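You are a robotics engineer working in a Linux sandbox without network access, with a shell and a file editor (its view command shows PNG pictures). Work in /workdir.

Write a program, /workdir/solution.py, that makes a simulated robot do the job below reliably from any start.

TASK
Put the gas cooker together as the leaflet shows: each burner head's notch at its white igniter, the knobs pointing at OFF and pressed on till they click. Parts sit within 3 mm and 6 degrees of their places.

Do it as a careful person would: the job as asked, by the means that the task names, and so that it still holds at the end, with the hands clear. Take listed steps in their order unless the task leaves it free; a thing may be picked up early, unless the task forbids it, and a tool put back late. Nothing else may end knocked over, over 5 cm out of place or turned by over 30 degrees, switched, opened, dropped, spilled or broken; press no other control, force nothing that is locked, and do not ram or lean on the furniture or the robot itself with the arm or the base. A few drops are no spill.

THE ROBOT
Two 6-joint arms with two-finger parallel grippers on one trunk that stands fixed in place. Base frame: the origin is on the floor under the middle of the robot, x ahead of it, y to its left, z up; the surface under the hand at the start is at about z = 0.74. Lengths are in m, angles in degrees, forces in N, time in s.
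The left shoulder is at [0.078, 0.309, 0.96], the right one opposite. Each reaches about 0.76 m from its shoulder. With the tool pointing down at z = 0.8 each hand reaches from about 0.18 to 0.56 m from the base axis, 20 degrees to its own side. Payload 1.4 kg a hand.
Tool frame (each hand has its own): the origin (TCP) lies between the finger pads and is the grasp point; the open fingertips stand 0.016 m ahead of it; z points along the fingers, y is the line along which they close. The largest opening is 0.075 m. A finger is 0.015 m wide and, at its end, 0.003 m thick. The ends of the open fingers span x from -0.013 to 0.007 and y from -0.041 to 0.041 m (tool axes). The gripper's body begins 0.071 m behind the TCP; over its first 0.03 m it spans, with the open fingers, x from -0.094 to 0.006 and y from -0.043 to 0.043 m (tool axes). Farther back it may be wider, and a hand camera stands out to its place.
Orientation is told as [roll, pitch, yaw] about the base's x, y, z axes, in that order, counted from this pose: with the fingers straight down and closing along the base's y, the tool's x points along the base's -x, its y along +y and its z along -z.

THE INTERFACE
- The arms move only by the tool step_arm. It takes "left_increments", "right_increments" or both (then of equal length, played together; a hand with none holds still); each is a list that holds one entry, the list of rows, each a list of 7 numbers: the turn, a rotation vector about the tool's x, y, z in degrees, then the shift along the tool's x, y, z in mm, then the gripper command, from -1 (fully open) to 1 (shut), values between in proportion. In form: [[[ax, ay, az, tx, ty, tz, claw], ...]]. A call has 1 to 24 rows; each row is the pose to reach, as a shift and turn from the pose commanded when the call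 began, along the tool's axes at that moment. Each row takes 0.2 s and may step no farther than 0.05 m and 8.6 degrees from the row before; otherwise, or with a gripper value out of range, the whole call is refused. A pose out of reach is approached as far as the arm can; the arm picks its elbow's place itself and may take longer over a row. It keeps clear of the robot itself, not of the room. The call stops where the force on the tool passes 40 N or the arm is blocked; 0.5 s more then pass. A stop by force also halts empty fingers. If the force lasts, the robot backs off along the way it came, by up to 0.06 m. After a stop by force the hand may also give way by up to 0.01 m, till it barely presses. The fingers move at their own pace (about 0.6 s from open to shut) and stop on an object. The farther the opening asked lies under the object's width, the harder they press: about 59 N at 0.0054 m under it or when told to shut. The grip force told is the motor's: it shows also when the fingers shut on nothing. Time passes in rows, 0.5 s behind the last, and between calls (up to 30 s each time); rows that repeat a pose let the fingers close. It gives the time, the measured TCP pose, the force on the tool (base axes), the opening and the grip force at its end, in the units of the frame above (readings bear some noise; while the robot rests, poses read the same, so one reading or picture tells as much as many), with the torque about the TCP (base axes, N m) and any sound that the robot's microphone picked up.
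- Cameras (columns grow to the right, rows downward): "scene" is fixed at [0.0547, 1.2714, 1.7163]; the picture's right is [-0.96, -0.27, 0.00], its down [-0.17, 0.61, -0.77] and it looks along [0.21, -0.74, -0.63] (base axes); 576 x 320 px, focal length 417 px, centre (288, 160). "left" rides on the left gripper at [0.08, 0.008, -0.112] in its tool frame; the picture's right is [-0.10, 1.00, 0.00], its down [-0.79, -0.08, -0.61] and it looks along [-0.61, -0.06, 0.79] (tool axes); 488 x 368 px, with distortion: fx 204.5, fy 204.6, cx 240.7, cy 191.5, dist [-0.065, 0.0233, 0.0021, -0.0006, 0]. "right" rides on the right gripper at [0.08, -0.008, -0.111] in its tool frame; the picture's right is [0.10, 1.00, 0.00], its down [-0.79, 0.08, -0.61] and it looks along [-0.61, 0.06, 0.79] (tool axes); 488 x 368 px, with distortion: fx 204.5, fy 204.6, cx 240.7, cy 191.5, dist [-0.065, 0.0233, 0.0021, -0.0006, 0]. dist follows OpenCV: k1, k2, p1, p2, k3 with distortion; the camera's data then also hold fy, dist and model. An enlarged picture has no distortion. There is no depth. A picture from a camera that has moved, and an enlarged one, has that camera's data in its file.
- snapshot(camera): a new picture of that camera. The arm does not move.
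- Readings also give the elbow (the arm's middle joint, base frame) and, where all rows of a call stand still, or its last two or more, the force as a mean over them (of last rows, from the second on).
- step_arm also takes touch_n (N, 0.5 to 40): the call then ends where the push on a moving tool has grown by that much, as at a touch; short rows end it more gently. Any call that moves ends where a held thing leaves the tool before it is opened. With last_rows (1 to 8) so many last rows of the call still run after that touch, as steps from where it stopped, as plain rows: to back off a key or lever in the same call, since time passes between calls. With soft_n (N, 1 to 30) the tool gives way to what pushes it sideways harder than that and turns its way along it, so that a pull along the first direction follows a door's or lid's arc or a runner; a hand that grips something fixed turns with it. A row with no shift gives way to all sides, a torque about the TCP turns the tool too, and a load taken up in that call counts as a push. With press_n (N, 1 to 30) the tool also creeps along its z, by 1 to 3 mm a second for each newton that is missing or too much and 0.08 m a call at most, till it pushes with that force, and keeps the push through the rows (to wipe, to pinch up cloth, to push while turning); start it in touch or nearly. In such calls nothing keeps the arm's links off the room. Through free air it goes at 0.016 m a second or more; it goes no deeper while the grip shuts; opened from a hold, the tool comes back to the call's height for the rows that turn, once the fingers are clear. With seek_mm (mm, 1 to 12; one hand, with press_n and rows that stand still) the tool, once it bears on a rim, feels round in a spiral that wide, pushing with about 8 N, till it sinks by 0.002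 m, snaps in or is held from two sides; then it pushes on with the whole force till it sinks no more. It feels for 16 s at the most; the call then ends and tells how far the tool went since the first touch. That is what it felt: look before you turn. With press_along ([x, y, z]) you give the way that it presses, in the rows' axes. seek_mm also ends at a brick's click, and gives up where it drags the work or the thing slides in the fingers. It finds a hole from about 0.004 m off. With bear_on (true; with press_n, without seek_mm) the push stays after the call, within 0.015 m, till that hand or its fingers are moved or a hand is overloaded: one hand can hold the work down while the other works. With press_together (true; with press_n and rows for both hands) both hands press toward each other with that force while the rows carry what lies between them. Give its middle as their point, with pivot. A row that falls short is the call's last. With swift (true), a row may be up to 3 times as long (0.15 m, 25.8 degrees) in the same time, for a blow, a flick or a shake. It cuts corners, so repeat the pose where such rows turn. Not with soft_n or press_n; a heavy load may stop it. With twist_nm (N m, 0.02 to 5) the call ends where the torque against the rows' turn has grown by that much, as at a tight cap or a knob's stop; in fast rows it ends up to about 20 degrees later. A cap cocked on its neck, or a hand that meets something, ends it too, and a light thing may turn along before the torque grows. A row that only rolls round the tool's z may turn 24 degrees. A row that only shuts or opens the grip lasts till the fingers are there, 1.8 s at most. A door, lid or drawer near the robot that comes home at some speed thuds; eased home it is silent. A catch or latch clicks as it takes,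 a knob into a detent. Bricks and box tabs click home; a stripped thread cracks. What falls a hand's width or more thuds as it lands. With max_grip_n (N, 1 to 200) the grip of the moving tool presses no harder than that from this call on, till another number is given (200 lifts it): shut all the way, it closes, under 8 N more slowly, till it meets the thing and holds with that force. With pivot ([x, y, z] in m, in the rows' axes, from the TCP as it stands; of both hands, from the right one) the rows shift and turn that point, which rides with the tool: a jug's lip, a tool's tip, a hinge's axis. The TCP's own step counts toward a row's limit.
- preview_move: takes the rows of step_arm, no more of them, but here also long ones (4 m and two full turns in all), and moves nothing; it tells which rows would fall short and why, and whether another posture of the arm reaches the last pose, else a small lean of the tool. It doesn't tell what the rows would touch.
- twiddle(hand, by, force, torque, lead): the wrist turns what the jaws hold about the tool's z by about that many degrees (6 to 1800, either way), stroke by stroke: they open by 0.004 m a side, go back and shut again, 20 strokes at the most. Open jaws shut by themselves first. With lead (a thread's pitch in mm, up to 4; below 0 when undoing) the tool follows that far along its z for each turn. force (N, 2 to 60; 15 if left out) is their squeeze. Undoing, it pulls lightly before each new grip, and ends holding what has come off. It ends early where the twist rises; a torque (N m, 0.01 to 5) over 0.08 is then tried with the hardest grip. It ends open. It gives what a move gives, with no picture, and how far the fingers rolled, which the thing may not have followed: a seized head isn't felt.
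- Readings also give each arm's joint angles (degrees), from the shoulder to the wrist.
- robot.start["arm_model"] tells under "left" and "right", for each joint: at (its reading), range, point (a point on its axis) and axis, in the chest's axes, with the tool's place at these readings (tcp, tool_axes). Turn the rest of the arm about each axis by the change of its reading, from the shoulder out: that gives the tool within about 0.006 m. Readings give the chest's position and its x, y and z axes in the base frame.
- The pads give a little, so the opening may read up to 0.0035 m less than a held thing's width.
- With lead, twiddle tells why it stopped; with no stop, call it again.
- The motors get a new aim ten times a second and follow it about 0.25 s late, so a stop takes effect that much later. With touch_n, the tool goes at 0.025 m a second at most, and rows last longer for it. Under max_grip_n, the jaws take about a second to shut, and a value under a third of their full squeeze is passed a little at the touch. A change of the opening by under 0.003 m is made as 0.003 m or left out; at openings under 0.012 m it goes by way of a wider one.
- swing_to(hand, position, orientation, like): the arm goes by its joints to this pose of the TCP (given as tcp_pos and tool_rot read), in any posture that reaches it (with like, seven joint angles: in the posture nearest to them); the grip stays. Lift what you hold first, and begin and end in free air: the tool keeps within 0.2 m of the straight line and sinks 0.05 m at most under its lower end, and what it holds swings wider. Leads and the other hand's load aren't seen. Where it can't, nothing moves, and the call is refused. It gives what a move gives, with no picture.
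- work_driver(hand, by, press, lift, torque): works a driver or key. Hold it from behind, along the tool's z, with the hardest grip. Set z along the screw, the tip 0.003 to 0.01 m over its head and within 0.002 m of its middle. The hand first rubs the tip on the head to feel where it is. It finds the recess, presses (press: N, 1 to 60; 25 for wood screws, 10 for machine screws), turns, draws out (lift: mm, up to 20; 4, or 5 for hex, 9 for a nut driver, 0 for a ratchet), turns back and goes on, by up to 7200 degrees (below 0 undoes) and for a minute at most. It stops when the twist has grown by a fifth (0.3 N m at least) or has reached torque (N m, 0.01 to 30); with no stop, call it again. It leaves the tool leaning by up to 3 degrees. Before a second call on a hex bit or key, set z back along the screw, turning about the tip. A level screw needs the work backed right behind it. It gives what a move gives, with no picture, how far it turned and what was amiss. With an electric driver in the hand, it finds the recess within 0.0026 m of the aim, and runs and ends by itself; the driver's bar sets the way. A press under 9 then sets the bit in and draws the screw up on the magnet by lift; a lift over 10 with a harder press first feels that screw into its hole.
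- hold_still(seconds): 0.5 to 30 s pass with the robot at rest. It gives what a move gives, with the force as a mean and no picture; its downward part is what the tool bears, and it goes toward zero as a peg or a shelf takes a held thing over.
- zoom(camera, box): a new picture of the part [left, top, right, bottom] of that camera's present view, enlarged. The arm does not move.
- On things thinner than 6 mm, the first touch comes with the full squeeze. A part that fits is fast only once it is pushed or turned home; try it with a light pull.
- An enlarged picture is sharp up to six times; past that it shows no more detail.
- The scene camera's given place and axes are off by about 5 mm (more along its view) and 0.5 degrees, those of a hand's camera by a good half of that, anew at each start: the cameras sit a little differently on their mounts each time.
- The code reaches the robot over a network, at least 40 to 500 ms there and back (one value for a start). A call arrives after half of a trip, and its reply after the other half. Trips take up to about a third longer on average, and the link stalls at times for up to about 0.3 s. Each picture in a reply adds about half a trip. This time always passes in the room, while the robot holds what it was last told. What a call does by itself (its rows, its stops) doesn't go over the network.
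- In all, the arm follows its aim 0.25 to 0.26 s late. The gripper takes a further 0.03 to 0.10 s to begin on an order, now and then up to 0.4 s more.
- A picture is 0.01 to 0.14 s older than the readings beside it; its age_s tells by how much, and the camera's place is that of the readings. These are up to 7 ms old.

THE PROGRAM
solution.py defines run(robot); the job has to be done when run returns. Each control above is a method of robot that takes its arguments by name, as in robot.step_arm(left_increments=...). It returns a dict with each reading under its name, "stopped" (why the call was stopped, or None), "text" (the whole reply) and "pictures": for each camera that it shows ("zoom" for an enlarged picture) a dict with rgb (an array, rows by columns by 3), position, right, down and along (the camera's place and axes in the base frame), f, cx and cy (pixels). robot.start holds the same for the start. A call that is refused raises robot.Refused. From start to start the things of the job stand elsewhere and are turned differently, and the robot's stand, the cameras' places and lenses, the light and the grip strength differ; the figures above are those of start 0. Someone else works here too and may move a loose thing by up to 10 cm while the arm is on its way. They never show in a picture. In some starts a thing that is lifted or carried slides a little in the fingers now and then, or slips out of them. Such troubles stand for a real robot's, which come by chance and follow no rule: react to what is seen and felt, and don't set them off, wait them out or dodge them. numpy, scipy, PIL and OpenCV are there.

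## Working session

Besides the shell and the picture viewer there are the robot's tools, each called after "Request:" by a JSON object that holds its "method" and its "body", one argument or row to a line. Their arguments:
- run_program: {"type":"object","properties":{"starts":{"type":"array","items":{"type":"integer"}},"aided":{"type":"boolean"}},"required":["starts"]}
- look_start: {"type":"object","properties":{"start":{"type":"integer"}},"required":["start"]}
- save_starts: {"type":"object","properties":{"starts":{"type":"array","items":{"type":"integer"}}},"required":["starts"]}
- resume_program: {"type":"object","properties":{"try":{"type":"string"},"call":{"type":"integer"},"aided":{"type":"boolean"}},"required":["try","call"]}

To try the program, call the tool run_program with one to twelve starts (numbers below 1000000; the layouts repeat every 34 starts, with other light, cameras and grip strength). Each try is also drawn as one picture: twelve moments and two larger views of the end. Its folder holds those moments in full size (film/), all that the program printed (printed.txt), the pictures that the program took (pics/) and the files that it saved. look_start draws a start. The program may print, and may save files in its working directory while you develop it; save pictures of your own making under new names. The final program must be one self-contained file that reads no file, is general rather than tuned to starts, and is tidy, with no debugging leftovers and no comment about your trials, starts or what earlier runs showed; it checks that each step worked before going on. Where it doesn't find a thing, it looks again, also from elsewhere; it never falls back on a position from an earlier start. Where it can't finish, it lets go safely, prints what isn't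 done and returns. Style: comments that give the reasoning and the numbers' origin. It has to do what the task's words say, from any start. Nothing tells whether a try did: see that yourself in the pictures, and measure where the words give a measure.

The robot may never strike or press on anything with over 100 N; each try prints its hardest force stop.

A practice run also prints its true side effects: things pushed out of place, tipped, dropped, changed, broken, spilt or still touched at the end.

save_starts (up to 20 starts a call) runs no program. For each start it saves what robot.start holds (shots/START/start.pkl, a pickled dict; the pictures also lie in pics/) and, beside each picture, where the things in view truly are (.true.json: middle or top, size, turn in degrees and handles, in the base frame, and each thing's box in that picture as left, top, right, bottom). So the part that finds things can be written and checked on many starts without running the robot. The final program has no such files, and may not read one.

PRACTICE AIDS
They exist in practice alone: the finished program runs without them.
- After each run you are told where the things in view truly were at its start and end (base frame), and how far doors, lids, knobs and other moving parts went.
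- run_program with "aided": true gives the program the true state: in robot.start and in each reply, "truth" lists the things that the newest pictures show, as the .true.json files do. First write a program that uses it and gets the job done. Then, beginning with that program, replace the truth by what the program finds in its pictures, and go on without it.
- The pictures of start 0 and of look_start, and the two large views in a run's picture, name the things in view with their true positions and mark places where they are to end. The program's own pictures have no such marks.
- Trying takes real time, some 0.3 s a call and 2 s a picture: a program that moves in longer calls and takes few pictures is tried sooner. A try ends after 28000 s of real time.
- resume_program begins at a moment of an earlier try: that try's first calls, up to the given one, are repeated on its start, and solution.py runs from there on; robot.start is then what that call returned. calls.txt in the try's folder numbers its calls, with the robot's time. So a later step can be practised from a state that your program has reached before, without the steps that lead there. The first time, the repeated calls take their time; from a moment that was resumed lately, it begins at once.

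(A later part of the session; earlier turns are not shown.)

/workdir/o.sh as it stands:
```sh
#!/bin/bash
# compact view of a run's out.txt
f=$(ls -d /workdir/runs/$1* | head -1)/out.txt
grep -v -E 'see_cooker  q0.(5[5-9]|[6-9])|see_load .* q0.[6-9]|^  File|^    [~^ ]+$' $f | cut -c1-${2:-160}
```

```bash
cd /workdir && cat src/d_arm.py src/e_kinds.py
```

```text
# ---------------------------------------------------------------- the arms

# The chain of robot.start["arm_model"]: azimuth, shoulder, elbow, wrist pitch, yaw and roll.
UPPER, FORE, BEND = 0.264, math.hypot(0.06, 0.245), math.atan2(0.06, 0.245)
WRIST, TOOL = 0.0741, np.array([0.044, 0, 0.1663])
LOW = np.array([-110, -84, 22, -86, -86, -116]) * DEG   # the joints' ranges, less about 2 degrees
HIGH = np.array([110, 114, 170, 86, 86, 116]) * DEG
FRICTION = np.array([0.17, 0.8, 0.55, 0.45, 0.55, 0.4]) * DEG   # how far each joint trails its command
YIELD = np.array([0, 0.7, 0.62, 3.4, 3.4, 3.4]) * DEG   # how far it gives way per N m, from its force readings
PLAY = 0.14 * DEG                                       # the azimuth's gear play, to each side
OPEN = 0.075
FLIP = np.diag([-1.0, 1, -1])                           # the tool's axes at roll = pitch = yaw = 0


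def forward(q):
    """The tool's pose, from the foot of the arm."""
    a, b, c = q[1], q[1] + q[2], q[1] + q[2] + q[3]
    out = 0.02 + UPPER * math.sin(a) + FORE * math.sin(b - BEND) + WRIST * math.sin(c)
    up = UPPER * math.cos(a) + FORE * math.cos(b - BEND) + WRIST * math.cos(c)
    R = turn_z(q[0]) @ turn_y(c) @ turn_x(q[4]) @ turn_z(q[5])
    return pose(R, np.array([out * math.cos(q[0]), out * math.sin(q[0]), up]) + R @ TOOL)


def backward(T):
    """The joint angles for a tool pose, elbow up; None if the arm is too short."""
    x, y, z = T[:3, 3] - T[:3, :3] @ TOOL
    azimuth = math.atan2(y, x)
    R = turn_z(-azimuth) @ T[:3, :3]
    pitch = math.atan2(R[0, 2], R[2, 2]) % (2 * math.pi)
    out, up = math.hypot(x, y) - 0.02 - WRIST * math.sin(pitch), z - WRIST * math.cos(pitch)
    cosine = (out * out + up * up - UPPER ** 2 - FORE ** 2) / (2 * UPPER * FORE)
    if abs(cosine) > 1:
        return None
    bend = math.acos(cosine)
    shoulder = math.atan2(out, up) - math.atan2(FORE * math.sin(bend), UPPER + FORE * cosine)
    return np.array([azimuth, shoulder, bend + BEND, pitch - shoulder - bend - BEND,
                     -math.asin(max(-1.0, min(1.0, R[1, 2]))), math.atan2(R[1, 0], R[1, 1])])


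class Arm:
    """One arm with its camera.  `q` are the joints as read; `tool` is where the hand really is."""

    def __init__(self, robot, name, error):
        self.robot, self.name = robot, name
        self.foot = np.array([0.06, 0.3 if name == "left" else -0.3, 0.96])
        self.error = error                              # six joint offsets and a shift of the foot
        # Beyond the load's sag, a joint's command less its reading is friction times its direction plus a rest.
        self.lag = np.column_stack([FRICTION, 0 * FRICTION])
        self.lag_doubt = np.array([np.diag([0.3 * f, 0.3 * f]) ** 2 for f in FRICTION])
        self.q, self.play, self.opening = None, 0.0, OPEN
        self.latched = False                            # whether a snap was heard, and no pop since
        self.note(robot.start)
        self.aim = None                                 # the joints last commanded, where known
        self.lens = View(robot.start["pictures"][name])
        self.mount = inverse(self.tool) @ self.lens.told    # the camera in the tool's frame
        self.load = None                                # the part in the fingers
        self.shunned = []                               # tool poses at which the present part has gone wrong

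    def note(self, reply):
        j, side = np.array(reply[self.name + "_joint angles"]) * DEG, np.sign(-self.foot[1])
        q = np.array([side * j[0], j[1], j[3], j[4], side * (j[5] - 90 * DEG), side * j[6]])
        if self.q is not None:                          # the arm trails the motor by the play
            self.play = np.clip(self.play - (q[0] - self.q[0]), -PLAY, PLAY)
        self.q, self.width, self.reply = q, reply[self.name + "_width"], reply
        for sound in re.findall("snap|click|pop", "".join(re.findall("heard:.*", reply.get("text", "")))):
            self.latched = sound != "pop"

    def as_read(self, q):
        """The tool's pose as the robot itself reckons it."""
        return shifted(forward(q), self.foot)

    def tool_at(self, q, play=0.0):
        q = q + self.error[:6]
        q[0] += play
        return shifted(forward(q), self.foot + self.error[6:])

    @property
    def tool(self):
        return self.tool_at(self.q, self.play)

    @property
    def eye(self):
        return self.tool @ self.mount

    def joints(self, T, margin=0.0):
        """The readings that put the tool at T; None if out of reach."""
        q = backward(shifted(T, -self.foot - self.error[6:]))
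        if q is not None:
            q -= self.error[:6]
            if (q > LOW + margin).all() and (q < HIGH - margin).all():
                return q
        return None

    def line(self, start, end):
        """Joint angles along the straight way between two tool poses."""
        way = between(start, end)
        count = 1 + int(np.linalg.norm(way[:3]) / 0.015)
        if self.joints(end) is None:
            raise Trouble("out of reach")
        return [self.joints_near(start @ from_vector(way * k / count)) for k in range(1, count + 1)]

    def joints_near(self, T):
        """Joints for T; where that is out of reach, for a pose that leans out more and lies nearer."""
        out = (T[:3, 3] - self.foot) * (1, 1, 0)
        out /= np.linalg.norm(out)
        for k in range(25):
            q = self.joints(pose(turn(np.cross(out, UP) * k * 2 * DEG) @ T[:3, :3], T[:3, 3] - k * 2 * MM * out))
            if q is not None:
                return q
        raise Trouble("out of reach")

    def load_to(self, place):
        """The tool's pose that brings the load to `place`; at the end of the reach it may tilt by 3 degrees."""
        across = np.cross(place[:3, 3] - self.foot, UP)
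        across /= np.linalg.norm(across)
        for tilt in np.arange(0, 3.1, 0.5) * DEG:
            T = pose(turn(tilt * across) @ place[:3, :3], place[:3, 3]) @ inverse(self.load.held)
            if self.joints(T) is not None:
                return T
        raise Trouble("out of reach")

    def order(self, control, **arguments):
        """Call a control that moves the arm; it has to run to its end."""
        self.aim = None
        try:
            self.note(control(**arguments))
        except self.robot.Refused as refusal:
            raise Trouble(f"a move was refused: {refusal}") from None
        if self.reply["stopped"] or "out of reach" in self.reply["text"]:
            raise Trouble(f"a move ended early: {self.reply['stopped'] or 'out of reach'}")

    def swing(self, q):
        """An absolute move; it also makes the commanded pose known again."""
        T = self.as_read(q)
        R = T[:3, :3] @ FLIP
        angles = math.atan2(R[2, 1], R[2, 2]), -math.asin(R[2, 0]), math.atan2(R[1, 0], R[0, 0])
        self.order(self.robot.swing_to, hand=self.name, position=T[:3, 3].tolist(),
                   orientation=[a / DEG for a in angles], like=list(self.reply[self.name + "_joint angles"]))
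        self.aim = q

    def rows(self, start, poses):
        """The argument of step_arm that leads from one commanded pose through others."""
        ways, claw = [between(start, T) for T in poses], 1 - 2 * self.opening / OPEN
        return {self.name + "_increments": [[[*(w[3:] / DEG).tolist(), *(w[:3] / MM).tolist(), claw] for w in ways]]}

    def commanded(self):
        if self.aim is None:
            self.swing(self.q)
        return forward(self.aim)

    def may_go(self, *poses):
        """Ask the robot whether it would let the tool go through these poses."""
        start, postures = self.commanded(), [self.joints(T) for T in poses]
        if any(q is None for q in postures):
            return False
        return "short" not in self.robot.preview_move(**self.rows(start, map(forward, postures)))["text"]

    def send(self, aims, **options):
        """Command joint angles, one set a row."""
        poses = [self.commanded()]
        for q in aims:                                  # split what exceeds a row's 50 mm and 8.6 degrees
            last = poses[-1]
            way = between(last, forward(q))
            count = 1 + int(max(np.linalg.norm(way[:3]) / 0.048, np.linalg.norm(way[3:]) / (8.3 * DEG)))
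            poses += [last @ from_vector(way * k / count) for k in range(1, count + 1)]
        for first in range(1, len(poses), 24):
            self.order(self.robot.step_arm, **self.rows(poses[first - 1], poses[first:first + 24]), **options)
        self.aim = aims[-1]

    def sag(self, q, push=0.0):
        """How far each joint has to be commanded ahead to bear the load, or to push it down (N)."""
        if self.load is None:
            return np.zeros(6)
        here, *nudged = ((forward(q + nudge) @ self.load.held)[2, 3] for nudge in 1e-4 * np.eye(7, 6, -1))
        return YIELD * (self.load.kind.weight - push) * (np.array(nudged) - here) / 1e-4

    def follow(self, path, speed=0.15, free=True, push=0.0):
        """Move through joint angles, each joint commanded ahead by its friction, its sag and its play.

        In `free` air the arm has to arrive, and its lag there refines the friction figures."""
        self.commanded()
        here = self.q + [self.play, 0, 0, 0, 0, 0]
        path = np.array([here, *path])
        ways = [between(forward(a), forward(b)) for a, b in zip(path, path[1:])]
        # Turning the hand by a radian counts like 0.25 m of travel.
        ends = np.cumsum([0] + [max(np.linalg.norm(w[:3]), 0.25 * np.linalg.norm(w[3:]), 1e-6) for w in ways])
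        count = math.ceil(ends[-1] / (0.2 * speed))
        if count > 2:                                   # start and stop at half speed
            marks = np.r_[0, np.arange(0.5, count), count] / count
        else:
            marks = np.arange(count + 1) / count
        steps = np.column_stack([np.interp(marks * ends[-1], ends, column) for column in path.T])
        moves = np.diff(steps, axis=0)
        moving = np.abs(moves).sum(0) > 0.05 * DEG      # less is below what a joint can do
        aims = steps[1:] + np.sign(moves) * moving * self.lag[:, 0] + self.lag[:, 1]
        aims += [self.sag(q, push) for q in steps[1:]]
        aims[:, 0] += np.sign(moves[:, 0]) * PLAY if moving[0] else -self.play
        self.send(aims)
        self.lag_doubt[:, 1, 1] += ends[-1] * (0.5 * FRICTION) ** 2
        if free:
            lag = self.aim - self.q - self.sag(self.q)
            if np.abs(lag).max() > 4 * DEG:
                self.aim = None
                raise Trouble("the arm fell short")
            last = moves[-2:].sum(0)
            for j in np.flatnonzero((np.abs(last) > 0.5 * DEG) & (last * moves[-1] > 0)):
                rate, doubt = np.array([np.sign(last[j]), 1]), self.lag_doubt[j]
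                gain = doubt @ rate / (rate @ doubt @ rate + (0.25 * DEG) ** 2)
                self.lag[j] += gain * (lag[j] - rate @ self.lag[j])
                doubt -= np.outer(gain, rate @ doubt)

    def hold(self, part):
        """Note a new load, or None; the joints' sag changes with it."""
        self.load, self.latched = part, self.latched and part is None
        self.lag[:, 1] = 0
        self.lag_doubt[:, 0, 1] = self.lag_doubt[:, 1, 0] = 0
        self.lag_doubt[:, 1, 1] = (FRICTION * (0.4 if part else 0.3)) ** 2

    def move(self, *poses, speed=0.08, free=True):
        """Go in straight lines through the tool poses."""
        self.follow([q for a, b in zip((self.tool, *poses), poses) for q in self.line(a, b)], speed, free)

    def rub(self, middle, radius):
        """Slide the load round a tool pose and back to it, pressed just hard enough to drop into a hole."""
        angles = np.linspace(0, 4 * math.pi, 25)
        shifts = [turn_z(a) @ (radius * math.sin(a / 4) ** 0.5, 0, 0) for a in angles[:-1]] + [0]
        self.follow([self.joints_near(shifted(middle, shift)) for shift in shifts], 0.01, False, push=1.2)

    def press(self, force, goal):
        """Push the load straight down with this force, follow it to a tool pose, and ease off there.

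        Each joint is commanded ahead by just what it will yield, so the hand neither leans nor slides."""
        end = self.joints_near(goal)
        postures = np.vstack([[self.q] * 4, np.linspace(self.q, end, 4), [end] * 7])
        shares = np.r_[1:7, 6, 6, 6:-1:-1] / 6
        try:
            self.send([np.clip(q + self.sag(q, force * share), LOW, HIGH) for q, share in zip(postures, shares)])
        except Trouble:                                 # the robot may take so long a lead for a blocked arm
            self.swing(end)

    def set_fingers(self, opening):
        """Open or shut on the spot."""
        self.commanded()
        self.opening = opening
        self.send([self.aim] * 2)

    def picture(self, points=None, margin=0.0):
        """A picture from the hand: all of it, or enlarged round world points."""
        box = None
        if points is not None:
            points = carried(inverse(self.eye), points)
            pixels, size = self.lens.project(points), self.lens.size
            pad = margin / np.linalg.norm(points, axis=1).min() * self.lens.focal[0]
            low, high = np.maximum(pixels.min(0) - pad, 0), np.minimum(pixels.max(0) + pad, size)
            half = size / 2 * max(1 / 6, *((high - low) / size))    # sharp up to six times
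            middle = np.clip((low + high) / 2, half, size - half)
            if half[0] < 0.4 * size[0]:
                box = [*(middle - half).tolist(), *(middle + half).tolist()]
        reply = self.robot.zoom(camera=self.name, box=box) if box else self.robot.snapshot(camera=self.name)
        return View(reply["pictures"]["zoom" if box else self.name])


# ---------------------------------------------------------------- the parts

HEADINGS = 36                                           # grasps are tried every 10 degrees
ANY = range(HEADINGS)
TURNS = [flat(0, 0, 0, step * 2 * math.pi / HEADINGS) for step in ANY]
AT_IGNITER = [k for k in ANY if not 4 <= k % 18 <= 14]  # a finger within 40 degrees of a head's notch
ARMS = range(0, HEADINGS, HEADINGS // 4)                # along the arms of a pan support
BETWEEN_ARMS = [k for k in ANY if 3 <= k % 9 <= 6]


class Grasp:
    """The tool's pose in the part's frame, and the way the fingers come off it.

    back: that way, in the part's frame; None for straight up in the room;
    span, opening: the fingers' width on the part and on the way to it;
    steps: the headings at which it can be used;
    swing: how the part moves, in its own frame, as the fingers shut on it."""

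    def __init__(self, place, back, cost, span, opening, steps=ANY, swing=np.eye(4)):
        self.place, self.back, self.cost, self.steps, self.swing = place, back, cost, steps, swing
        self.span, self.opening = span, opening

    def turned(self, step):
        Z = TURNS[step]
        return Grasp(Z @ self.place, Z[:3, :3] @ self.back, self.cost, self.span, self.opening,
                     swing=Z @ self.swing @ Z.T)

    def fits(self, width):
        """Whether shut fingers at this width hold the part as meant; their pads give by up to 3.5 mm."""
        return abs(width - self.span) < 3.5 * MM and width > MM

    def tool(self, part_place, off=0.0):
        return shifted(part_place @ self.place, off * (UP if self.back is None else part_place[:3, :3] @ self.back))


def pinch(lean):
    """The tool's pose with upright pads whose deepest point is at the origin."""
    R = hand_down(0, lean * DEG)
    pad = R @ (0.25 + 4.5 * np.clip(lean / 30, -1, 1), 0, 16)       # a little inside the fingertip's lower corner
    lowest = min((R @ (x, 0, z))[2] for x, z, _ in FINGER[:2])
    return pose(R, np.array([-pad[0], 0, -lowest]) * MM)


def side_grasps(depth, span, opening, steps=ANY, at=(0, 0), cost=0.0, leans=(-25, -12, 0, 12, 24, 34, 42, 48)):
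    """The pads upright, the fingertips reaching down to `depth` (mm over the part's foot).

    Leaning about the closing line leaves the part level; leaning out adds to the arm's reach, and
    leaning in keeps the camera off the robot's platform."""
    return [Grasp(shifted(pinch(lean), np.array([*at, depth]) * MM), UP, cost + 0.3 * (lean / 30) ** 2,
                  span * MM, opening * MM, steps) for lean in leans]


def wall_grasps(slope=41.5, radius=60.3, depth=7):
    """The tray's wall between the pads, the fingers sloping as it does."""
    grasps = []
    sloped = hand_down(0, slope * DEG)
    for roll in (-90, 90):
        for lean in (-12, 0, 12):
            R = sloped @ turn_z(roll * DEG) @ turn_y(-lean * DEG)
            tip = np.array([-radius, 0, depth + abs(lean) / 12]) * MM
            grasps.append(Grasp(pose(R, tip - R @ (0, 0, TIP[2])), -sloped[:, 2], abs(lean) / 60, 4 * MM, 13 * MM))
    return grasps


def bore_grasps():
    """For a flame ring where the wide open hand does not fit: one finger in its bore."""
    return [g for side in (-1, 1) for g in side_grasps(9.5, 18.5, 32, ANY, (0, side * 19.5), 2, (-8, 6, 20))]


def post_grasps():
    """For a pan support at the end of the reach: its nearest post, also askew, so that it swings round."""
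    grasps = []
    for skew in (0, -13, 13, -26, 26, -37, 37):
        for g in side_grasps(45, 3, 22, ARMS, (-68, 0), 0.3 + abs(skew) / 20, (44, 50, 55, 60)):
            g.swing = flat(-73 * MM, 0, 0, skew * DEG) @ flat(73 * MM, 0, 0)
            grasps.append(g)
    return grasps


def turning_grasps(at, span, leans, steps):
    """For a pan support that has turned over: the hand leans so far that it comes from outside or from the foot.

    The fingertips reach 6.5 mm past the point `at`, with the camera on either side."""
    rotations = [hand_down(0, lean * DEG) @ turn_z(roll) for lean in leans for roll in (0, math.pi)]
    return [Grasp(pose(R, np.array(at) * MM + R[:, 2] * (6.5 * MM - TIP[2])), -R[:, 2], 1, span * MM, 22 * MM, steps)
            for R in rotations]


class Kind:
    """What holds for all parts of one sort; lengths are given in mm.

    weight: in N, by how far the joints yield to it;
    folds: how many turns about its axis look alike, 0 for a round part;
    seated: the height of its foot over the top sheet when it is home, `yaw` its turn there;
    entry, hover: how far above that it begins to go on, and is clear of everything at its seat;
    rim: how high over its foot the fingers can span it, however it lies; 0 where it is too wide;
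    turning: the grasps for a wide part that has turned over;
    slack: how far beside its seat it may be and still slide in;
    barred: the headings of grasps with which it cannot be put on."""

    def __init__(self, name, shape, radius, height, weight, folds, seated, entry, hover, grasps,
                 rim=0, turning=(), yaw=0, slack=1.4, barred=()):
        self.name, self.shape, self.weight, self.folds, self.grasps = name, shape, weight, folds, grasps
        self.turning, self.yaw, self.barred = list(turning), yaw * DEG, list(barred)
        self.radius, self.height, self.seated, self.entry, self.hover, self.rim, self.slack = (
            v * MM for v in (radius, height, seated, entry, hover, rim, slack))
        self.members = [(shape, np.eye(4))]
        self.turns = range(0, HEADINGS, HEADINGS // folds if folds else 1)
        ring = [turn_z(a) @ (self.radius, 0, 0) for a in np.arange(0, 360, 20) * DEG]
        self.points = np.array([p * k + z * UP for p in ring for k, z in ((1, 0), (0.5, 0), (1, self.height))])

    def way_off(self, grasp):
        """How far back from the grasp the fingertips are 6 mm over the part's top, or clear of one that topples."""
        if grasp.back is None or grasp.back[2] < 0.5:
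            return self.radius + 12 * MM
        return (self.height + 6 * MM - carried(grasp.place, TIP)[2]) / grasp.back[2]

    def lying(self, R):
        """The part's pose when it lies over the origin, turned by R."""
        points = self.points @ R.T
        return pose(R, -np.r_[points[:, :2].mean(0), points[:, 2].min()])

    @cached_property
    def attitudes(self):
        """How it may lie after a fall, in steps that an outline's fit can bridge; the flat trays only lean."""
        step, most = math.pi / (8 if self.rim else 16), math.pi if self.rim or self.turning else 56 * DEG
        spins = (0, 60, 120) if self.shape.fillets else (0,)        # a handle looks different as it turns
        return [self.lying(turn_z(a) @ turn_y(tilt) @ turn_z(self.yaw + spin * DEG))
                for tilt in np.arange(0, most + step / 2, step)
                for a in np.linspace(0, 2 * math.pi, max(1, round(2 * math.pi * math.sin(tilt) / step)), endpoint=False)
                for spin in spins]


TRAY = Kind("tray", tray_shape(), 68, 14, 1.0, 0, 0, 6, 45, wall_grasps())
LARGE_HEAD = Kind("large head", head_shape(29, 19.15, 5.27, 14.4), 29, 26, 1.7, 1, 7.7, 12.5, 38,
                  side_grasps(13, 57, 70), rim=19.5, barred=AT_IGNITER)
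SMALL_HEAD = Kind("small head", head_shape(23, 14.15, 4.2, 10.4), 23, 26, 0.85, 1, 7.7, 12.5, 38,
                  side_grasps(13, 45, 58), rim=19.5, barred=AT_IGNITER)
RING = Kind("flame ring", ring_shape(), 29, 15, 1.8, 0, 27.7, 6, 30,
            bore_grasps() + side_grasps(7.5, 57, 70), rim=10.5)
LARGE_CAP = Kind("large cap", cap_shape(29.5, 11.5), 29.5, 14, 1.3, 0, 36.7, 5, 30, side_grasps(6, 57.5, 70), rim=9)
SMALL_CAP = Kind("small cap", cap_shape(23.5, 12.5), 23.5, 14, 0.75, 0, 27.7, 5, 30, side_grasps(6, 45.5, 58), rim=9)
SUPPORT = Kind("pan support", support_shape(), 78, 59, 1.85, 4, 0, 14, 60,
               side_grasps(45, 3, 22, ARMS, (-54, 0)) + side_grasps(45, 3, 22, ARMS, (54, 0)) + post_grasps(),
               turning=turning_grasps((-75, 0, 44), 3, (70, 85, 100, 115, 128), ARMS)
               + turning_grasps((0, -71, 4), 3.5, (125, 140, 220, 235), BETWEEN_ARMS), yaw=45)
SUPPORT.points = np.vstack([SUPPORT.points * (73 / 78, 73 / 78, 12 / 59)]           # ring and posts
                           + [carried(TURNS[k], (78 * MM, 0, z * MM)) for k in ARMS for z in (0, 59)])
KNOB = Kind("knob", knob_shape(), 18, 21, 0.2, 1, 3.5, 11, 35,
            side_grasps(10.5, 11, 25, (9, 27)) + side_grasps(2, 33.5, 48, cost=0.5), rim=4.5, slack=0.9)
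KNOB.points = np.vstack([KNOB.points * (1, 1, 9 / 21), KNOB.points * (5.65 / 18, 16.5 / 18, 1)])  # skirt and handle

# The leaflet's steps in their order; within a step the order is free.
STEPS = ([(TRAY, LARGE), (TRAY, SMALL)], [(LARGE_HEAD, LARGE), (SMALL_HEAD, SMALL)], [(RING, LARGE)],
         [(LARGE_CAP, LARGE), (SMALL_CAP, SMALL)], [(SUPPORT, LARGE), (SUPPORT, SMALL)],
         [(KNOB, SPINDLES[0]), (KNOB, SPINDLES[1])])
WANTED = [kind for step in STEPS for kind, _ in step]
KINDS = list(dict.fromkeys(WANTED))


class Part:
    def __init__(self, kind, place):
        self.kind = kind
        self.place = place                              # in the room, while it lies loose
        self.home = self.seat = None                    # in the cooker's frame, once it is on: as meant, as seen
        self.held = None                                # in the tool's frame, while it is carried
        self.grasp = None
        self.turn_known = not kind.folds                # whether its notch, line or arms have been seen
```

```bash
cd /workdir && cat src/b_shapes.py src/c_vision.py
```

```text
# ---------------------------------------------------------------- shapes

class Shape:
    """Edges that show in a picture, and solids that hide edges and stand in the hand's way."""

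    def __init__(self):
        self.arcs, self.lines, self.sides, self.fillets, self.tubes, self.hulls = [], [], [], [], [], []

    def arc(self, radius, z, centre=(0, 0), gap=0.0, weight=1.0, under=False):
        """A level circle, left open for `gap` to each side of its -y; one `under` a thing shows only from below."""
        self.arcs.append((np.array([*centre, z]) * MM, radius * MM, gap, weight, under))

    def path(self, *points, weight=1.0, key=0):
        """Straight edges; `key` is 1 for those that tell how the thing is turned."""
        points = np.array(points, float) * MM
        self.lines += [(a, b, weight, key) for a, b in zip(points, points[1:])]

    def tube(self, radius, low, high, centre=(0, 0), bore=0.0, weight=1.0):
        """An upright cylinder; with a weight, its two side outlines count as edges."""
        self.tubes.append(np.array([*centre, bore, radius, low, high]) * MM)
        if weight:
            self.sides.append((np.array(centre) * MM, radius * MM, low * MM, high * MM, weight))

    def solid(self, corners):
        planes = ConvexHull(np.array(corners, float) * MM).equations
        self.hulls.append(np.unique(planes.round(7), axis=0))

    def box(self, low, high, yaw=0.0):
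        self.solid([turn_z(yaw) @ (x, y, z) for x in (low[0], high[0])
                    for y in (low[1], high[1]) for z in (low[2], high[2])])

    def spigot(self, radius, high, bore=0.0):
        """The chamfered boss under a part.  Its face tells a part that lies upside down."""
        self.tube(radius, 1.5, high, bore=bore, weight=0.5)
        self.arc(radius, 1.5, weight=0.5)
        self.arc(radius - 1.5, 0, weight=2, under=True)

    def handle(self, half_x, half_y, low, high, radius):
        """A bar with rounded edges.  It tells the turn only but for a half, so its key is 0.5."""
        x, y, z = half_x - radius, half_y - radius, high - radius
        corners = np.array([(x, y, z), (-x, y, z), (-x, -y, z), (x, -y, z)])
        for a, b in zip(corners, np.roll(corners, 1, 0)):
            self.fillets += [(a * MM, b * MM, radius * MM, np.sign(a + b)),
                             (a * MM, np.r_[a[:2], low + radius] * MM, radius * MM, np.sign(a) * (1, 1, 0))]
        rims = [c + radius * np.sign(c) * axis for c in corners for axis in np.eye(3)]
        self.solid(rims + [(*rim[:2], low) for rim in rims])

    def sample(self, eye, step):
        """Rows of point (3), direction (3), weight and key, `step` apart along all edges."""
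        def spread(length):
            n = max(1, round(length / step))
            return (np.arange(n) + 0.5) / n

        rows = [np.zeros((0, 8))]
        for centre, radius, gap, weight, under in self.arcs:
            if under and eye[2] > centre[2]:
                continue
            span = 2 * (math.pi - gap)
            a = gap - math.pi / 2 + span * spread(radius * span)
            c, s, o = np.cos(a), np.sin(a), 0 * a
            rows.append(np.column_stack([centre + radius * np.column_stack([c, s, o]), -s, c, o, o + weight, o]))
        lines = list(self.lines)
        for centre, radius, low, high, weight in self.sides:
            dx, dy = eye[:2] - centre
            if math.hypot(dx, dy) > 1.1 * radius:
                for side in (-1, 1):
                    a = math.atan2(dy, dx) + side * math.acos(radius / math.hypot(dx, dy))
                    foot = np.array([centre[0] + radius * math.cos(a), centre[1] + radius * math.sin(a), low])
                    lines.append((foot, foot + (high - low) * UP, weight, 0))
        for a, b, radius, outward in self.fillets:      # a rounded edge shows where the line of sight grazes it
            side = np.cross(b - a, eye - a)
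            side *= radius / np.linalg.norm(side)
            lines += [(a + s, b + s, 1.0, 0.5) for s in (side, -side) if (s * outward >= 0).all()]
        for a, b, weight, key in lines:
            length = np.linalg.norm(b - a)
            t = spread(length)[:, None]
            rows.append(np.hstack([a + t * (b - a), 0 * t + [*(b - a) / length, weight, key]]))
        return np.vstack(rows)

    @cached_property
    def edge_points(self):
        ends = [end for line in self.lines for end in line[:2]]
        return np.vstack([self.sample(UP, 6 * MM)[:, :3], *ends])

    def hides(self, points, eye, grow):
        """Which points lie behind the solids, grown by `grow`, as seen from the eye."""
        ray = eye - points
        hidden = np.zeros(len(points), bool)
        rise = np.where(np.abs(ray[:, 2]) < 1e-9, 1e-9, ray[:, 2])
        run = (ray[:, :2] ** 2).sum(1) + 1e-12
        for x, y, bore, radius, low, high in self.tubes:
            a, b = (low - grow - points[:, 2]) / rise, (high + grow - points[:, 2]) / rise
            enter, leave = np.maximum(np.minimum(a, b), 0), np.minimum(np.maximum(a, b), 1)
            start = points[:, :2] - (x, y)
            nearest = np.clip(-(start * ray[:, :2]).sum(1) / run, enter, leave)
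            r = np.linalg.norm(start + np.array([nearest, enter, leave])[..., None] * ray[:, :2], axis=2)
            hidden |= (leave > enter) & (r[0] < radius + grow) & (r[1:].max(0) > (bore - grow if bore else -1))
        for planes in self.hulls:
            rate = ray @ planes[:, :3].T
            rate[np.abs(rate) < 1e-12] = 1e-12
            t = (grow - points @ planes[:, :3].T - planes[:, 3]) / rate
            hidden |= np.where(rate < 0, t, 0).max(1, initial=0) < np.where(rate > 0, t, 1).min(1, initial=1)
        return hidden

    def gaps(self, points):
        """A lower bound of each point's distance from the solids."""
        gap = np.full(len(points), 1.0)
        for x, y, bore, radius, low, high in self.tubes:
            r = np.hypot(points[:, 0] - x, points[:, 1] - y)
            across = np.maximum(r - radius, bore - r) if bore else r - radius
            gap = np.minimum(gap, np.maximum(across, np.maximum(points[:, 2] - high, low - points[:, 2])))
        for planes in self.hulls:
            gap = np.minimum(gap, (points @ planes[:, :3].T + planes[:, 3]).max(1))
        return gap


# All sizes below were measured in enlarged pictures of the things themselves.
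# The cooker's frame: middle of the top sheet, +y from the knobs to the burners (toward OFF).
LARGE, SMALL = (-102.0, 39.5), (102.0, 39.5)            # the burners' axes
SPINDLES = (-46.0, -86.5), (46.0, -86.5)
HALF_X, HALF_Y = 196.2, 124.7


def cooker_shape():
    s = Shape()
    x, y = HALF_X, HALF_Y
    s.path((-x, -y, 0), (x, -y, 0), (x, y, 0), (-x, y, 0), (-x, -y, 0), weight=0.4)
    s.box((-x, -y, -62), (x, y, 0))
    s.box((x, 62, -30), (x + 31, 78, -14))              # the gas pipe
    for centre, cup, igniter in ((LARGE, 20, 28), (SMALL, 16, 22)):
        mouth = cup - 3.6
        for radius, z, weight in ((34, 0, 0.5), (34, 4, 1), (32, 6, 1), (cup, 6, 0.5), (cup, 20, 1),
                                  (mouth, 20, 1), (mouth - 1.5, 18.5, 1)):
            s.arc(radius, z, centre, weight=weight)
        s.tube(34, 0, 4, centre)
        s.tube(32, 0, 6, centre, weight=0)
        s.tube(cup, 6, 20, centre, bore=mouth)
        s.tube(mouth, 0, 18.5, centre, bore=mouth - 1.5, weight=0)
        s.tube(2.25, 6, 28, (centre[0], centre[1] - igniter))
        s.tube(1.0, 28, 33, (centre[0], centre[1] - igniter), weight=0)
    for x, y in SPINDLES:
        add_dial(s, x, y)
    return s


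def add_dial(s, x=0, y=0, mark_weight=1):
    """A spindle with its collar and the triangle that marks OFF."""
    for radius, z in ((11, 0), (11, 3), (1.8, 14.5)):
        s.arc(radius, z, (x, y))
    s.tube(11, 0, 3, (x, y), weight=0)
    s.tube(2.8, 3, 12.5, (x, y))
    s.path((x, y + 22, 0), (x + 4.45, y + 33, 0), (x - 4.45, y + 33, 0), (x, y + 22, 0), weight=mark_weight)
    return s


def tray_shape():
    s = Shape()
    for radius, z, weight in ((68, 14, 1), (63.4, 14, 1), (54.5, 3, 1), (34.6, 3, 1), (34.6, 0, 0.5)):
        s.arc(radius, z, weight=weight)
    s.tube(54.5, 0, 3, bore=34.6, weight=0)
    for bore, radius, low, high in ((57, 59.5, 3, 6), (60.2, 62.5, 7, 10), (63.4, 66.5, 11.5, 14)):
        s.tube(radius, low, high, bore=bore, weight=0)  # the sloping wall, in steps
    return s


def head_shape(radius, mouth, notch, spigot):
    """The notch is at -y."""
    s = Shape()
    gap = math.asin(notch / radius)
    rim, back = -radius * math.cos(gap), 4.4 - radius
    s.arc(radius, 26, gap=gap)
    s.arc(radius, 13, gap=gap, weight=0.5)
    s.arc(mouth, 26)
    s.arc(mouth - 1.2, 24.8)
    s.arc(mouth - 1.2, 19, weight=0.5)
    for z in (13, 26):
        s.path((-notch, rim, z), (-notch, back, z), (notch, back, z), (notch, rim, z), weight=2, key=1)
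    s.tube(radius, 13, 26, bore=mouth)
    s.tube(mouth, 13, 24.8, bore=mouth - 1.2, weight=0)
    s.tube(mouth, 13, 19, weight=0)
    s.spigot(spigot, 13)
    s.arc(radius - 0.9, 12, gap=gap, under=True)
    return s


def ring_shape():
    s = Shape()
    for radius, z, weight in ((29, 15, 1), (29, 6, 0.5), (13.1, 15, 1), (11.9, 13.8, 1), (11.9, 0, 0.3)):
        s.arc(radius, z, weight=weight)
    s.tube(29, 6, 15, bore=13.1)
    s.tube(16, 0, 13.8, bore=11.9, weight=0)
    s.spigot(17.5, 6, bore=11.9)
    return s


def cap_shape(radius, spigot):
    s = Shape()
    s.arc(radius, 12)
    s.arc(radius, 6)
    s.tube(radius, 6, 12)
    s.tube(radius / 2, 6, 14, weight=0)                 # the dome
    s.spigot(spigot, 6)
    return s


def support_shape():
    """The four arms lie along x and y."""
    s = Shape()
    for radius in (73, 69.6):
        s.arc(radius, 0)
        s.arc(radius, 12)
    s.tube(73, 0, 12, bore=69.6, weight=0)
    profile = (78, 0), (78, 59), (37.4, 59), (37.4, 50.5), (71.6, 50.5), (71.6, 12)
    for yaw in np.arange(4) * 90 * DEG:
        s.box((71.6, -1.55, 0), (78, 1.55, 59), yaw)
        s.box((37.4, -1.55, 50.5), (78, 1.55, 59), yaw)
        for y in (-1.55, 1.55):
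            s.path(*[turn_z(yaw) @ (x, y, z) for x, z in profile], key=1)
    return s


def knob_shape():
    """The white line is at +y."""
    s = Shape()
    s.arc(16.88, 8.94)
    s.arc(17.87, 0)
    s.arc(3, 0, weight=2, under=True)
    s.tube(16.88, 0, 8.94, weight=0)
    s.handle(5.65, 16.5, 8.94, 20.7, 2.35)
    s.path(*[(x, y, 21.05) for x, y in ((-1.06, 3.9), (-1.06, 16.45), (1.06, 16.45), (1.06, 3.9), (-1.06, 3.9))],
           weight=2, key=1)
    return s


# A finger in the tool's frame: x, z and how thick it is there.  The first row is the corner of
# its tip on the camera's side, which is the lowest point of a hand that leans.
FINGER = np.array([(6.5, 16, 3.1), (-6, 16, 3.1), (-26, -11.5, 7.8), (7, -11.5, 7.8),
                   (8.3, -54, 24.4), (-58, -54, 24.4), (-92, -71, 30), (8.3, -71, 30)])
# By touch, its back is fuller than it looks.
FINGER_BACK = np.array([(-33, -16, 9), (-50, -28, 13), (-73, -38, 17), (-92, -54, 24), (-92, -71, 30)])
TIP = np.array([FINGER[0, 0], 0, FINGER[0, 1]]) * MM


def finger_edges(width):
    """The outlines of the fingers that their own camera sees."""
    s = Shape()
    half = width / MM / 2
    for side in (-1, 1):
        for edge in (((6.6, 3.1, 15.8), (7, 7.8, -11.5), (8.3, 24.4, -54)),
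                     ((6.5, 0.2, 16), (-6, 0, 15.3), (-38.4, 0.7, -28.5))):
            s.path(*[(x, side * (half + y), z) for x, y, z in edge])
    return s


def hand_shape(width):
    """What of the hand hides things from its own camera."""
    s = Shape()
    half = width / MM / 2
    for side in (-1, 1):
        for rows in (FINGER[:4], FINGER[2:6], FINGER[4:]):
            s.solid([(x, side * (half + y), z) for x, z, thick in rows for y in (0, thick)])
    s.box((-95, -70, -110), (8, 70, -68))
    return s


@lru_cache(maxsize=32)
def hand_solids(width):
    """The fingers and the gripper's body, as the corners of other things meet them."""
    s = Shape()
    for side in (-1, 1):
        for rows in (FINGER[:4], np.vstack([FINGER[[2, 3, 4, 7]], FINGER_BACK])):
            s.solid([(x, side * (width / MM / 2 + y), z) for x, z, thick in rows for y in (0, thick)])
    s.box((-94, -43, -101), (6, 43, -71))
    return s


def hand_points(width):
    """Points all over the fingers, the gripper's body and the camera, to keep clear of things."""
    corners = np.vstack([FINGER[[7, 4, 3, 0, 1]], FINGER_BACK])
    rim = [a + t * (b - a) for a, b in zip(corners, corners[1:]) for t in np.arange(4) / 4]
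    points = [(x, side * (width / MM / 2 + y), z) for x, z, thick in rim for y in (0, thick) for side in (-1, 1)]
    points += [(x, y, z) for x in (-94, -44, 6) for y in (-43, 0, 43) for z in (-71, -101)]
    points += [turn_z(a) @ (r, 0, z) - (44, 0, 0) for r, z in ((43, -120), (43, -140), (31, -170), (31, -205))
               for a in np.arange(8) * 45 * DEG]
    points += [(x, y, z) for x, z in ((91, -105), (103, -123), (84, -141), (69, -122)) for y in (-23, 0, 23)]
    points += [(x, 0, -118) for x in (20, 35, 50)]
    return np.array(points) * MM


# ---------------------------------------------------------------- fitting shapes to pictures

def read_image(image, where):
    where = where.astype(np.float32)
    return cv2.remap(image, where[..., 0], where[..., 1], cv2.INTER_LINEAR, borderMode=cv2.BORDER_REPLICATE)


class View:
    """One picture.  Poses given to it are in its camera's frame."""

    def __init__(self, picture):
        self.image = cv2.GaussianBlur(picture["rgb"].astype(np.float32), (0, 0), 0.8)
        self.size = np.array(self.image.shape[1::-1])
        self.focal = np.array([picture["f"], picture.get("fy", picture["f"])], np.float32)
        self.dist = picture.get("dist")
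        # An enlarged picture counts from the corner of its first pixel, a plain one from the middle.
        self.centre = np.array([picture["cx"], picture["cy"]], np.float32) - (0.5 if self.dist is None else 0)
        left, _, right = np.linalg.svd(np.c_[picture["right"], picture["down"], picture["along"]])
        self.told = pose(left @ right, picture["position"])
        grain = self.image - cv2.GaussianBlur(self.image, (0, 0), 1.5)
        self.noise = max(0.25, 1.5 * float(np.median(np.abs(grain[::2, ::2]))))
        self.fresh = np.ones(self.image.shape[:2], np.float32)  # 0 where an edge is accounted for
        self.ridges, self.maps = None, {}

    def project(self, points):
        depth = np.maximum(points[..., 2], 1e-3)
        x, y = points[..., 0] / depth, points[..., 1] / depth
        if self.dist is not None:
            k1, k2, p1, p2, _ = self.dist
            r2 = x * x + y * y
            k = 1 + r2 * (k1 + k2 * r2)
            x, y = x * k + 2 * p1 * x * y + p2 * (r2 + 2 * x * x), y * k + p1 * (r2 + 2 * y * y) + 2 * p2 * x * y
        return np.stack([x, y], -1) * self.focal + self.centre

    def inside(self, pixels, margin=3):
        return np.all((pixels > margin) & (pixels < self.size - 1 - margin), axis=-1)

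    def across(self, rows, T):
        """For edge rows at pose T: camera points, pixels, picture normals, and foreshortening."""
        points = carried(T, rows[:, :3])
        pixels = self.project(points)
        along = self.project(points + 1e-4 * rows[:, 3:6] @ T[:3, :3].T) - pixels
        length = np.linalg.norm(along, axis=1) + 1e-12
        normals = np.column_stack([-along[:, 1], along[:, 0]]) / length[:, None]
        return points, pixels, normals, length * 1e4 * points[:, 2] / self.focal[0]

    def outline(self, members, T, blockers=(), spacing=4):
        """The edge rows of a group of (shape, pose in the group) that should show, the group at T.

        Blockers are (shape, pose, margin); the margin covers the doubt about where they are."""
        groups = []
        for shape, place in members:
            eye = inverse(T @ place)[:3, 3]
            rows = shape.sample(eye, spacing * np.linalg.norm(eye) / self.focal[0])
            rows[:, :3], rows[:, 3:6] = carried(place, rows[:, :3]), rows[:, 3:6] @ place[:3, :3].T
            groups.append(rows)
        rows = np.vstack(groups)
        points, pixels, _, shown = self.across(rows, T)
        rows[:, 6] *= np.minimum(shown, 1)
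        keep = (shown > 0.2) & self.inside(pixels) & (points[:, 2] > 0.02)
        rows, points = rows[keep], points[keep]
        for shape, place, margin in [(s, T @ p, -0.2 * MM) for s, p in members] + list(blockers):
            back = inverse(place)
            keep = ~shape.hides(carried(back, points), back[:3, 3], margin)
            rows, points = rows[keep], points[keep]
        # Seen edge-on, many edges fall on one line; together they count no more than two.
        cells = np.unique(self.project(points) // min(spacing, 6) @ (1, 4096), return_inverse=True)[1]
        rows[:, 6] /= np.maximum(1, np.bincount(cells, rows[:, 6])[cells] / 2)
        return rows

    def edges(self, pixels, normals, reach):
        """The offset and strength (0 to 1) of the likeliest edge along each normal.

        Only sharp steps that run along the expected edge count, which leaves out shadows and grain."""
        half = math.ceil(reach) + 4
        steps = np.arange(-half, half + 1.0)
        line = pixels[:, None] + steps[None, :, None] * normals[:, None]
        along = np.column_stack([normals[:, 1], -normals[:, 0]])[:, None]
        a, b, c = (read_image(self.image, line + o * along) for o in (-1.5, 0, 1.5))
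        mean = (a + b + c) / 3
        slope = np.sqrt(((mean[:, 2:] - mean[:, :-2]) ** 2).mean(2)) / 2
        askew = np.sqrt(((a - c) ** 2).mean(2))[:, 4:-4] / 3
        peak, before, after = slope[:, 3:-3], slope[:, 2:-4], slope[:, 4:-2]
        ridge = peak - np.minimum.reduce([slope[:, :-6], slope[:, 1:-5], slope[:, 5:-1], slope[:, 6:]])
        good = (peak >= before) & (peak > after) & (ridge > 1.5 * self.noise) & (askew < 0.6 * peak)
        strength = good * ridge / (np.abs(ridge) + 5 * self.noise) * read_image(self.fresh, line[:, 4:-4])
        offset = steps[4:-4] + np.clip(0.5 * (before - after) / np.minimum(before - 2 * peak + after, -1e-6), -0.5, 0.5)
        best = np.arange(len(pixels)), np.argmax(strength * np.exp(-2 * (offset / reach) ** 2), 1)
        return offset[best], strength[best]

    def strike(self, members, T):
        """Let the edges that lie within a millimetre of a known group's outline count no more."""
        points, pixels, normals, _ = self.across(self.outline(members, T, spacing=1.5), T)
        offset, strength = self.edges(pixels, normals, max(2, MM * self.focal[0] / points[:, 2].mean()))
        for x, y in (pixels + offset[:, None] * normals)[strength > 0.1]:
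            cv2.circle(self.fresh, (round(x), round(y)), 2, 0, -1)
        self.ridges, self.maps = None, {}

    def edge_maps(self, slack):
        """For 12 directions, how well an edge within `slack` pixels agrees, less the clutter there."""
        if self.ridges is None:
            gx, gy = (cv2.Sobel(self.image, cv2.CV_32F, *order) / 8 for order in ((1, 0), (0, 1)))
            a, b = (gx * gx - gy * gy).mean(2), (2 * gx * gy).mean(2)
            angle = 0.5 * np.arctan2(cv2.GaussianBlur(b, (0, 0), 1), cv2.GaussianBlur(a, (0, 0), 1))
            slope = np.hypot(a, b) ** 0.5
            pixels = np.stack(np.meshgrid(*map(np.arange, self.size)), -1).astype(np.float32)
            normals = np.stack([np.cos(angle), np.sin(angle)], -1)
            beside = [read_image(slope, pixels + o * normals) for o in (-1, 1, -2, 2, -3, 3)]
            ridge = slope - np.minimum.reduce(beside[2:])
            good = (slope >= beside[0]) & (slope >= beside[1]) & (ridge > 2 * self.noise)
            strength = good * ridge / (np.abs(ridge) + 8 * self.noise) * self.fresh
            self.ridges = [strength * np.maximum(np.cos(2 * angle - k * math.pi / 6), 0) ** 4 for k in range(12)]
        if slack not in self.maps:
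            disc = cv2.getStructuringElement(cv2.MORPH_ELLIPSE, (2 * round(0.7 * slack) + 1,) * 2)
            maps = np.array([cv2.GaussianBlur(cv2.dilate(r, disc), (0, 0), 0.45 * slack) for r in self.ridges])
            maps -= 0.7 * maps.mean(0)
            maps[:, [0, -1]] = maps[:, :, [0, -1]] = 0
            self.maps[slack] = maps
        return self.maps[slack]

    def scores(self, rows, T, shifts, slack, all_round=False):
        """How well the edge rows agree with the picture, at T moved by each shift of its own frame.

        `all_round` gives the worst of four directions' scores, so that a lone straight edge counts for nothing."""
        if len(rows) < 4:
            return np.zeros(len(shifts))
        points, _, normals, _ = self.across(rows, T)
        angle = np.arctan2(normals[:, 1], normals[:, 0])
        direction = np.round(angle * 12 / math.pi).astype(int) % 12
        weights = rows[:, 6:7] * (np.cos(angle[:, None] - np.arange(4) * 45 * DEG) ** 4 if all_round else 1)
        weights = weights / np.maximum(weights.sum(0), 0.2 * rows[:, 6].sum())
        maps, result = self.edge_maps(slack), []
        for part in np.array_split(shifts @ T[:3, :3].T, 1 + len(shifts) * len(rows) // 100000):
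            pixels = self.project(points.astype(np.float32) + part[:, None].astype(np.float32))
            pixels = np.clip(np.rint(pixels), 0, self.size - 1).astype(int)
            result.append((maps[direction, pixels[..., 1], pixels[..., 0]] @ weights).min(1))
        return np.concatenate(result)

    def equations(self, rows, T, reach):
        """How the pose moves each edge point across its edge, how far it should, with what weight, and which way."""
        points, pixels, normals, _ = self.across(rows, T)
        offset, strength = self.edges(pixels, normals, reach)
        rate = np.column_stack([((self.project(points + 1e-5 * axis) - pixels) * normals).sum(1) * 1e5
                                for axis in T[:3, :3].T])
        return np.hstack([rate, np.cross(rows[:, :3], rate)]), offset, strength, rows[:, 6], normals


class Sighting:
    """A fitted pose with its covariance.

    quality, keyed: the shares of the outline, and of its key edges, that lie on edges of the picture;
    length, key_length: how much of each is in sight;
    weakest: the least share among edges of one direction, which is near 0 where just a line was matched."""

    def __init__(self, place, covariance=None, quality=0.0, keyed=0.0, length=0.0, key_length=0.0, weakest=0.0):
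        self.place, self.covariance, self.quality, self.keyed = place, covariance, quality, keyed
        self.length, self.key_length, self.weakest = length, key_length, weakest

    @property
    def key_missed(self):
        """The key edges should show, but do not."""
        return self.key_length > 12 and self.keyed < 0.3


def fit(views, members, start, prior, doubt, blockers=(), reaches=(8, 6, 4, 3, 2, 2)):
    """Pull a group's outline onto the edges of pictures taken from one spot.

    `doubt` holds the standard deviations of `prior` along and about the group's own axes."""
    T, stiffness = start, np.diag(np.asarray(doubt, float) ** -2)
    for i, reach in enumerate(reaches):
        if i % 3 == 0:
            outlines = [view.outline(members, T, blockers) for view in views]
        if sum(map(len, outlines)) < 12:
            return Sighting(T)
        found = [view.equations(rows, T, reach) for view, rows in zip(views, outlines) if len(rows)]
        rate, offset, strength, weight, normals = (np.concatenate(column) for column in zip(*found))
        step, home = np.zeros(6), between(T, prior)
        for power in (1, 2, 2, 2):                      # points far from their edge count less and less
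            miss = (offset - rate @ step) / max(0.5, reach / 4)
            w = weight * strength / (1 + miss ** 2) ** power / max(1, reach / 2) ** 2
            normal = rate.T @ (rate * w[:, None]) + stiffness
            step = np.linalg.solve(normal, rate.T @ (w * offset) + stiffness @ home)
        T = T @ from_vector(step)
    on_edge = np.minimum(2 * strength, 1) * np.exp(-0.5 * ((offset - rate @ step) / 0.8) ** 2)
    key = weight * (np.vstack(outlines)[:, 7] == 1)
    facing = weight * np.cos(np.arctan2(*normals.T) - np.arange(0, 180, 30)[:, None] * DEG) ** 8
    return Sighting(T, np.linalg.inv(normal), weight @ on_edge / weight.sum(), key @ on_edge / (key.sum() + 3),
                    weight.sum(), key.sum(), (facing @ on_edge / (facing.sum(1) + 3)).min())


def search(views, members, prior, doubt, blockers=(), reach=0.008, yaws=(0.0,), tries=2, level=True):
    """Scan the first view for the group within `reach` of the prior, then fit the best matches.

    The scan is on the `level`, or else across the line of sight."""
    view = views[0]
    pixel = np.linalg.norm(prior[:3, 3]) / view.focal[0]
    slack = int(np.clip(reach / pixel / 10, 3, 8))
    shifts = grid(reach, slack * pixel)
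    if not level:
        shifts = shifts @ prior[:3, :3]
    elif abs(view.told[2, :3] @ prior[:3, 2]) < 0.9:    # it lies on its side
        shifts = shifts @ view.told[:3, :3] @ prior[:3, :3]
    starts = []
    for yaw in yaws:
        T = prior @ flat(0, 0, 0, yaw)
        scores = view.scores(view.outline(members, T, blockers, 8), T, shifts, slack)
        for _ in range(tries):
            best = np.argmax(scores)
            starts.append((scores[best], T @ pose(position=shifts[best])))
            scores[np.linalg.norm(shifts - shifts[best], axis=1) < 2.5 * slack * pixel] = -1
    starts.sort(key=lambda start: -start[0])
    reaches = (2 * slack, 1.6 * slack, 1.3 * slack, 8, 6, 4, 3, 2, 2)
    best = Sighting(prior)
    for _, T in starts[:tries]:
        seen = fit(views, members, T, T, doubt, blockers, sorted(reaches, reverse=True))
        best = max(best, seen, key=lambda s: s.quality)
        if best.quality > 0.7:
            break
    return best


def find_turn(view, shape, T, period):
    """The pose turned about its own axis to where the key edges agree best with the picture."""
    eye = inverse(T)[:3, 3]
    rows = shape.sample(eye, 4 * np.linalg.norm(eye) / view.focal[0])
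    rows = rows[rows[:, 7] > 0]
    poses = [T @ flat(0, 0, 0, yaw) for yaw in np.arange(-period / 2, period / 2, 2 * DEG)]
    return max(poses, key=lambda P: view.scores(rows, P, np.zeros((1, 3)), 4)[0])


def locate(view, kind, prior, doubt, blockers, reach, trust=1.0, tries=13):
    """Find a part within `reach` of the prior; a poor match is tried anew from other heights and tilts.

    Quite another turn than the prior's is taken only if its key edges agree better by `trust` (0 to 1)."""
    best = Sighting(prior)
    nudges = [np.zeros(6)] + [k * s * doubt[i] * np.eye(6)[i] for k in (1.5, 3) for i in (2, 3, 4) for s in (1, -1)]
    for nudge in nudges[:tries]:
        seen = search([view], kind.members, prior @ from_vector(nudge), doubt, blockers, reach)
        if kind.folds and seen.keyed + 3 * trust < 1:
            T = find_turn(view, kind.shape, seen.place, 2 * math.pi / kind.folds)
            turned = fit([view], kind.members, T, T, doubt, blockers)
            if turned.keyed > max(seen.keyed, trust) + trust:
                seen = turned
        best = max(best, seen, key=lambda s: s.quality)
        if best.quality > 0.6:
            break
    return best
```

```bash
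cd /workdir && cat c.sh; cat tmp/sub.py; cat tmp/kh.py; ./c.sh 040_start176 "small cap" 200 | head -40; grep -n "" runs/040_start176/out.txt | sed -n 1,5p; ls runs/040_start176 | head -20
```

```text
#!/bin/bash
# one line a stage; $2: grep pattern
./o.sh $1 170 | sed -n '/^looked/,$p' | grep -v -E 'see_cooker  q0.[45-9]|see_part .* q0.[7-9]|see_seated .* q0.[7-9]|may_go True' | sed -E 's/ +/ /g; s/\["(left|right) joints[^]]*\]"?,?\]?//; s/Trying anew, as/TRY/; s/; the commanded.*//; s/a move ended early: //; s/ swing 0//; s/ tilt 0 / /' | paste -sd' ' | sed -E 's/ (((large|small|pan|flame) )?(knob|tray|head|ring|cap|support) (left|right|NO) )/\n\1/g; s/ (INSPECT|tile|Stopped)/\n\1/g; s/miss //g; s/  +/ /g' | grep -E "${2:-.}" | cut -c1-${3:-900}
def sub(f,a,b):
    f=('/workdir/src/'+f+('' if f.endswith('.py') else '.py')) if '/' not in f else f
    s=open(f).read(); assert s.count(a)==1,(f,a,s.count(a)); open(f,'w').write(s.replace(a,b))
def between_(f,a,b,new):
    """replace from the start of a up to (not including) b"""
    f=('/workdir/src/'+f+('' if f.endswith('.py') else '.py')) if '/' not in f else f
    s=open(f).read(); assert s.count(a)==1,(f,a,s.count(a)); i=s.index(a); j=s.index(b,i+1) if b else len(s); open(f,'w').write(s[:i]+new+s[j:])
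import sys,pickle,os
sys.path[:0]=['/workdir','/workdir/tmp']
import main
from main import *
def fix(b):
    for s,*_ in b:
        if not hasattr(s,'fillets'): s.fillets=[]
    return b
def ov(view,members,T,bl,tag,k=2):
    im=cv2.resize(np.clip(view.raw[...,::-1]*1.0,0,255).astype(np.uint8),None,fx=k,fy=k,interpolation=cv2.INTER_CUBIC)
    im=(255*(im/255.)**.6).astype(np.uint8)
    rows=view.outline(members,T,bl,5);_,px,nm,_=view.across(rows,T);o,s=view.edges(px,nm,2)
    for p,oo,ss in zip(px,o,s): cv2.circle(im,(int((p[0]+.5)*k),int((p[1]+.5)*k)),1,(0,255,0) if ss>.25 and abs(oo)<1 else (0,0,255),-1)
    cv2.putText(im,tag,(3,14),0,.5,(0,255,255),1);return im
def V(p):
    v=View(p);v.raw=p['rgb'];return v
if __name__=='__main__':
    ims=[]
    for r,ns in (('023_start11',(270,271,272,281,287,290)),('023_start5',(322,365,369,376))):
        L={l['n']:l for l in pickle.load(open('runs/%s/log.pkl'%r,'rb'))}
        for n in ns:
            l=L[n];v=V(l['pics'][0]);bl=fix(l['blockers'])
            s=locate(v,KNOB,l['place'],l['doubt'],bl,.004)
            d=between(l['place'],s.place);print(r,n,l['who'],'q%.2f k%.2f'%(s.quality,s.keyed),(d[:3]/MM).round(1),(d[3:]/DEG).round(1))
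            if n in(270,290,322,369): ims.append(ov(v,KNOB.members,s.place,bl,str(n))[100:640,150:850])
    cv2.imwrite('tmp/m.png',np.vstack([np.hstack(ims[:2]),np.hstack(ims[2:4])]))
small cap left cost 2.1 lean 34 span 46 from [0.339, 0.141, 0.74] t=358 at [1.6 -0.6 0.2|-0.2 0.3 -0.1] held [0.2 -0.2 1.9|-0.9 -0.1 -0.1] width 45.8 lag [ 0.32 1.03 -2.62 0.98 -0.38 0.34] q [-13.5 56
INSPECT t=586 SEATED pan support [-1.1 -0.8 0.0|-0.0 -0.1 0.1] 419_see_seated pan support q0.67 k0.70 [-1.8 -0.6 0.5|0.0 -0.1 -0.0] 420_see_seated pan support q0.68 k0.71 [-1.8 -0.6 0.5|0.1 -0.2 -0.0]
1:cwd /workdir/runs/040_start176 start 176
2:     013_see_cooker  q0.52 k0.00 [-4.9 -0.5 1.9|-0.6 0.6 1.2]
3:SURVEY 11 
4:looked t=96
5:tray left cost 0.3 lean 42 span 4 swing 0 from [0.426, 0.64, 0.74] tilt 0  t=96
calls.txt
cases.pkl
film
film.png
log.pkl
moves.pkl
out.txt
ov
pics
plans.pkl
printed.txt
solution.py
```

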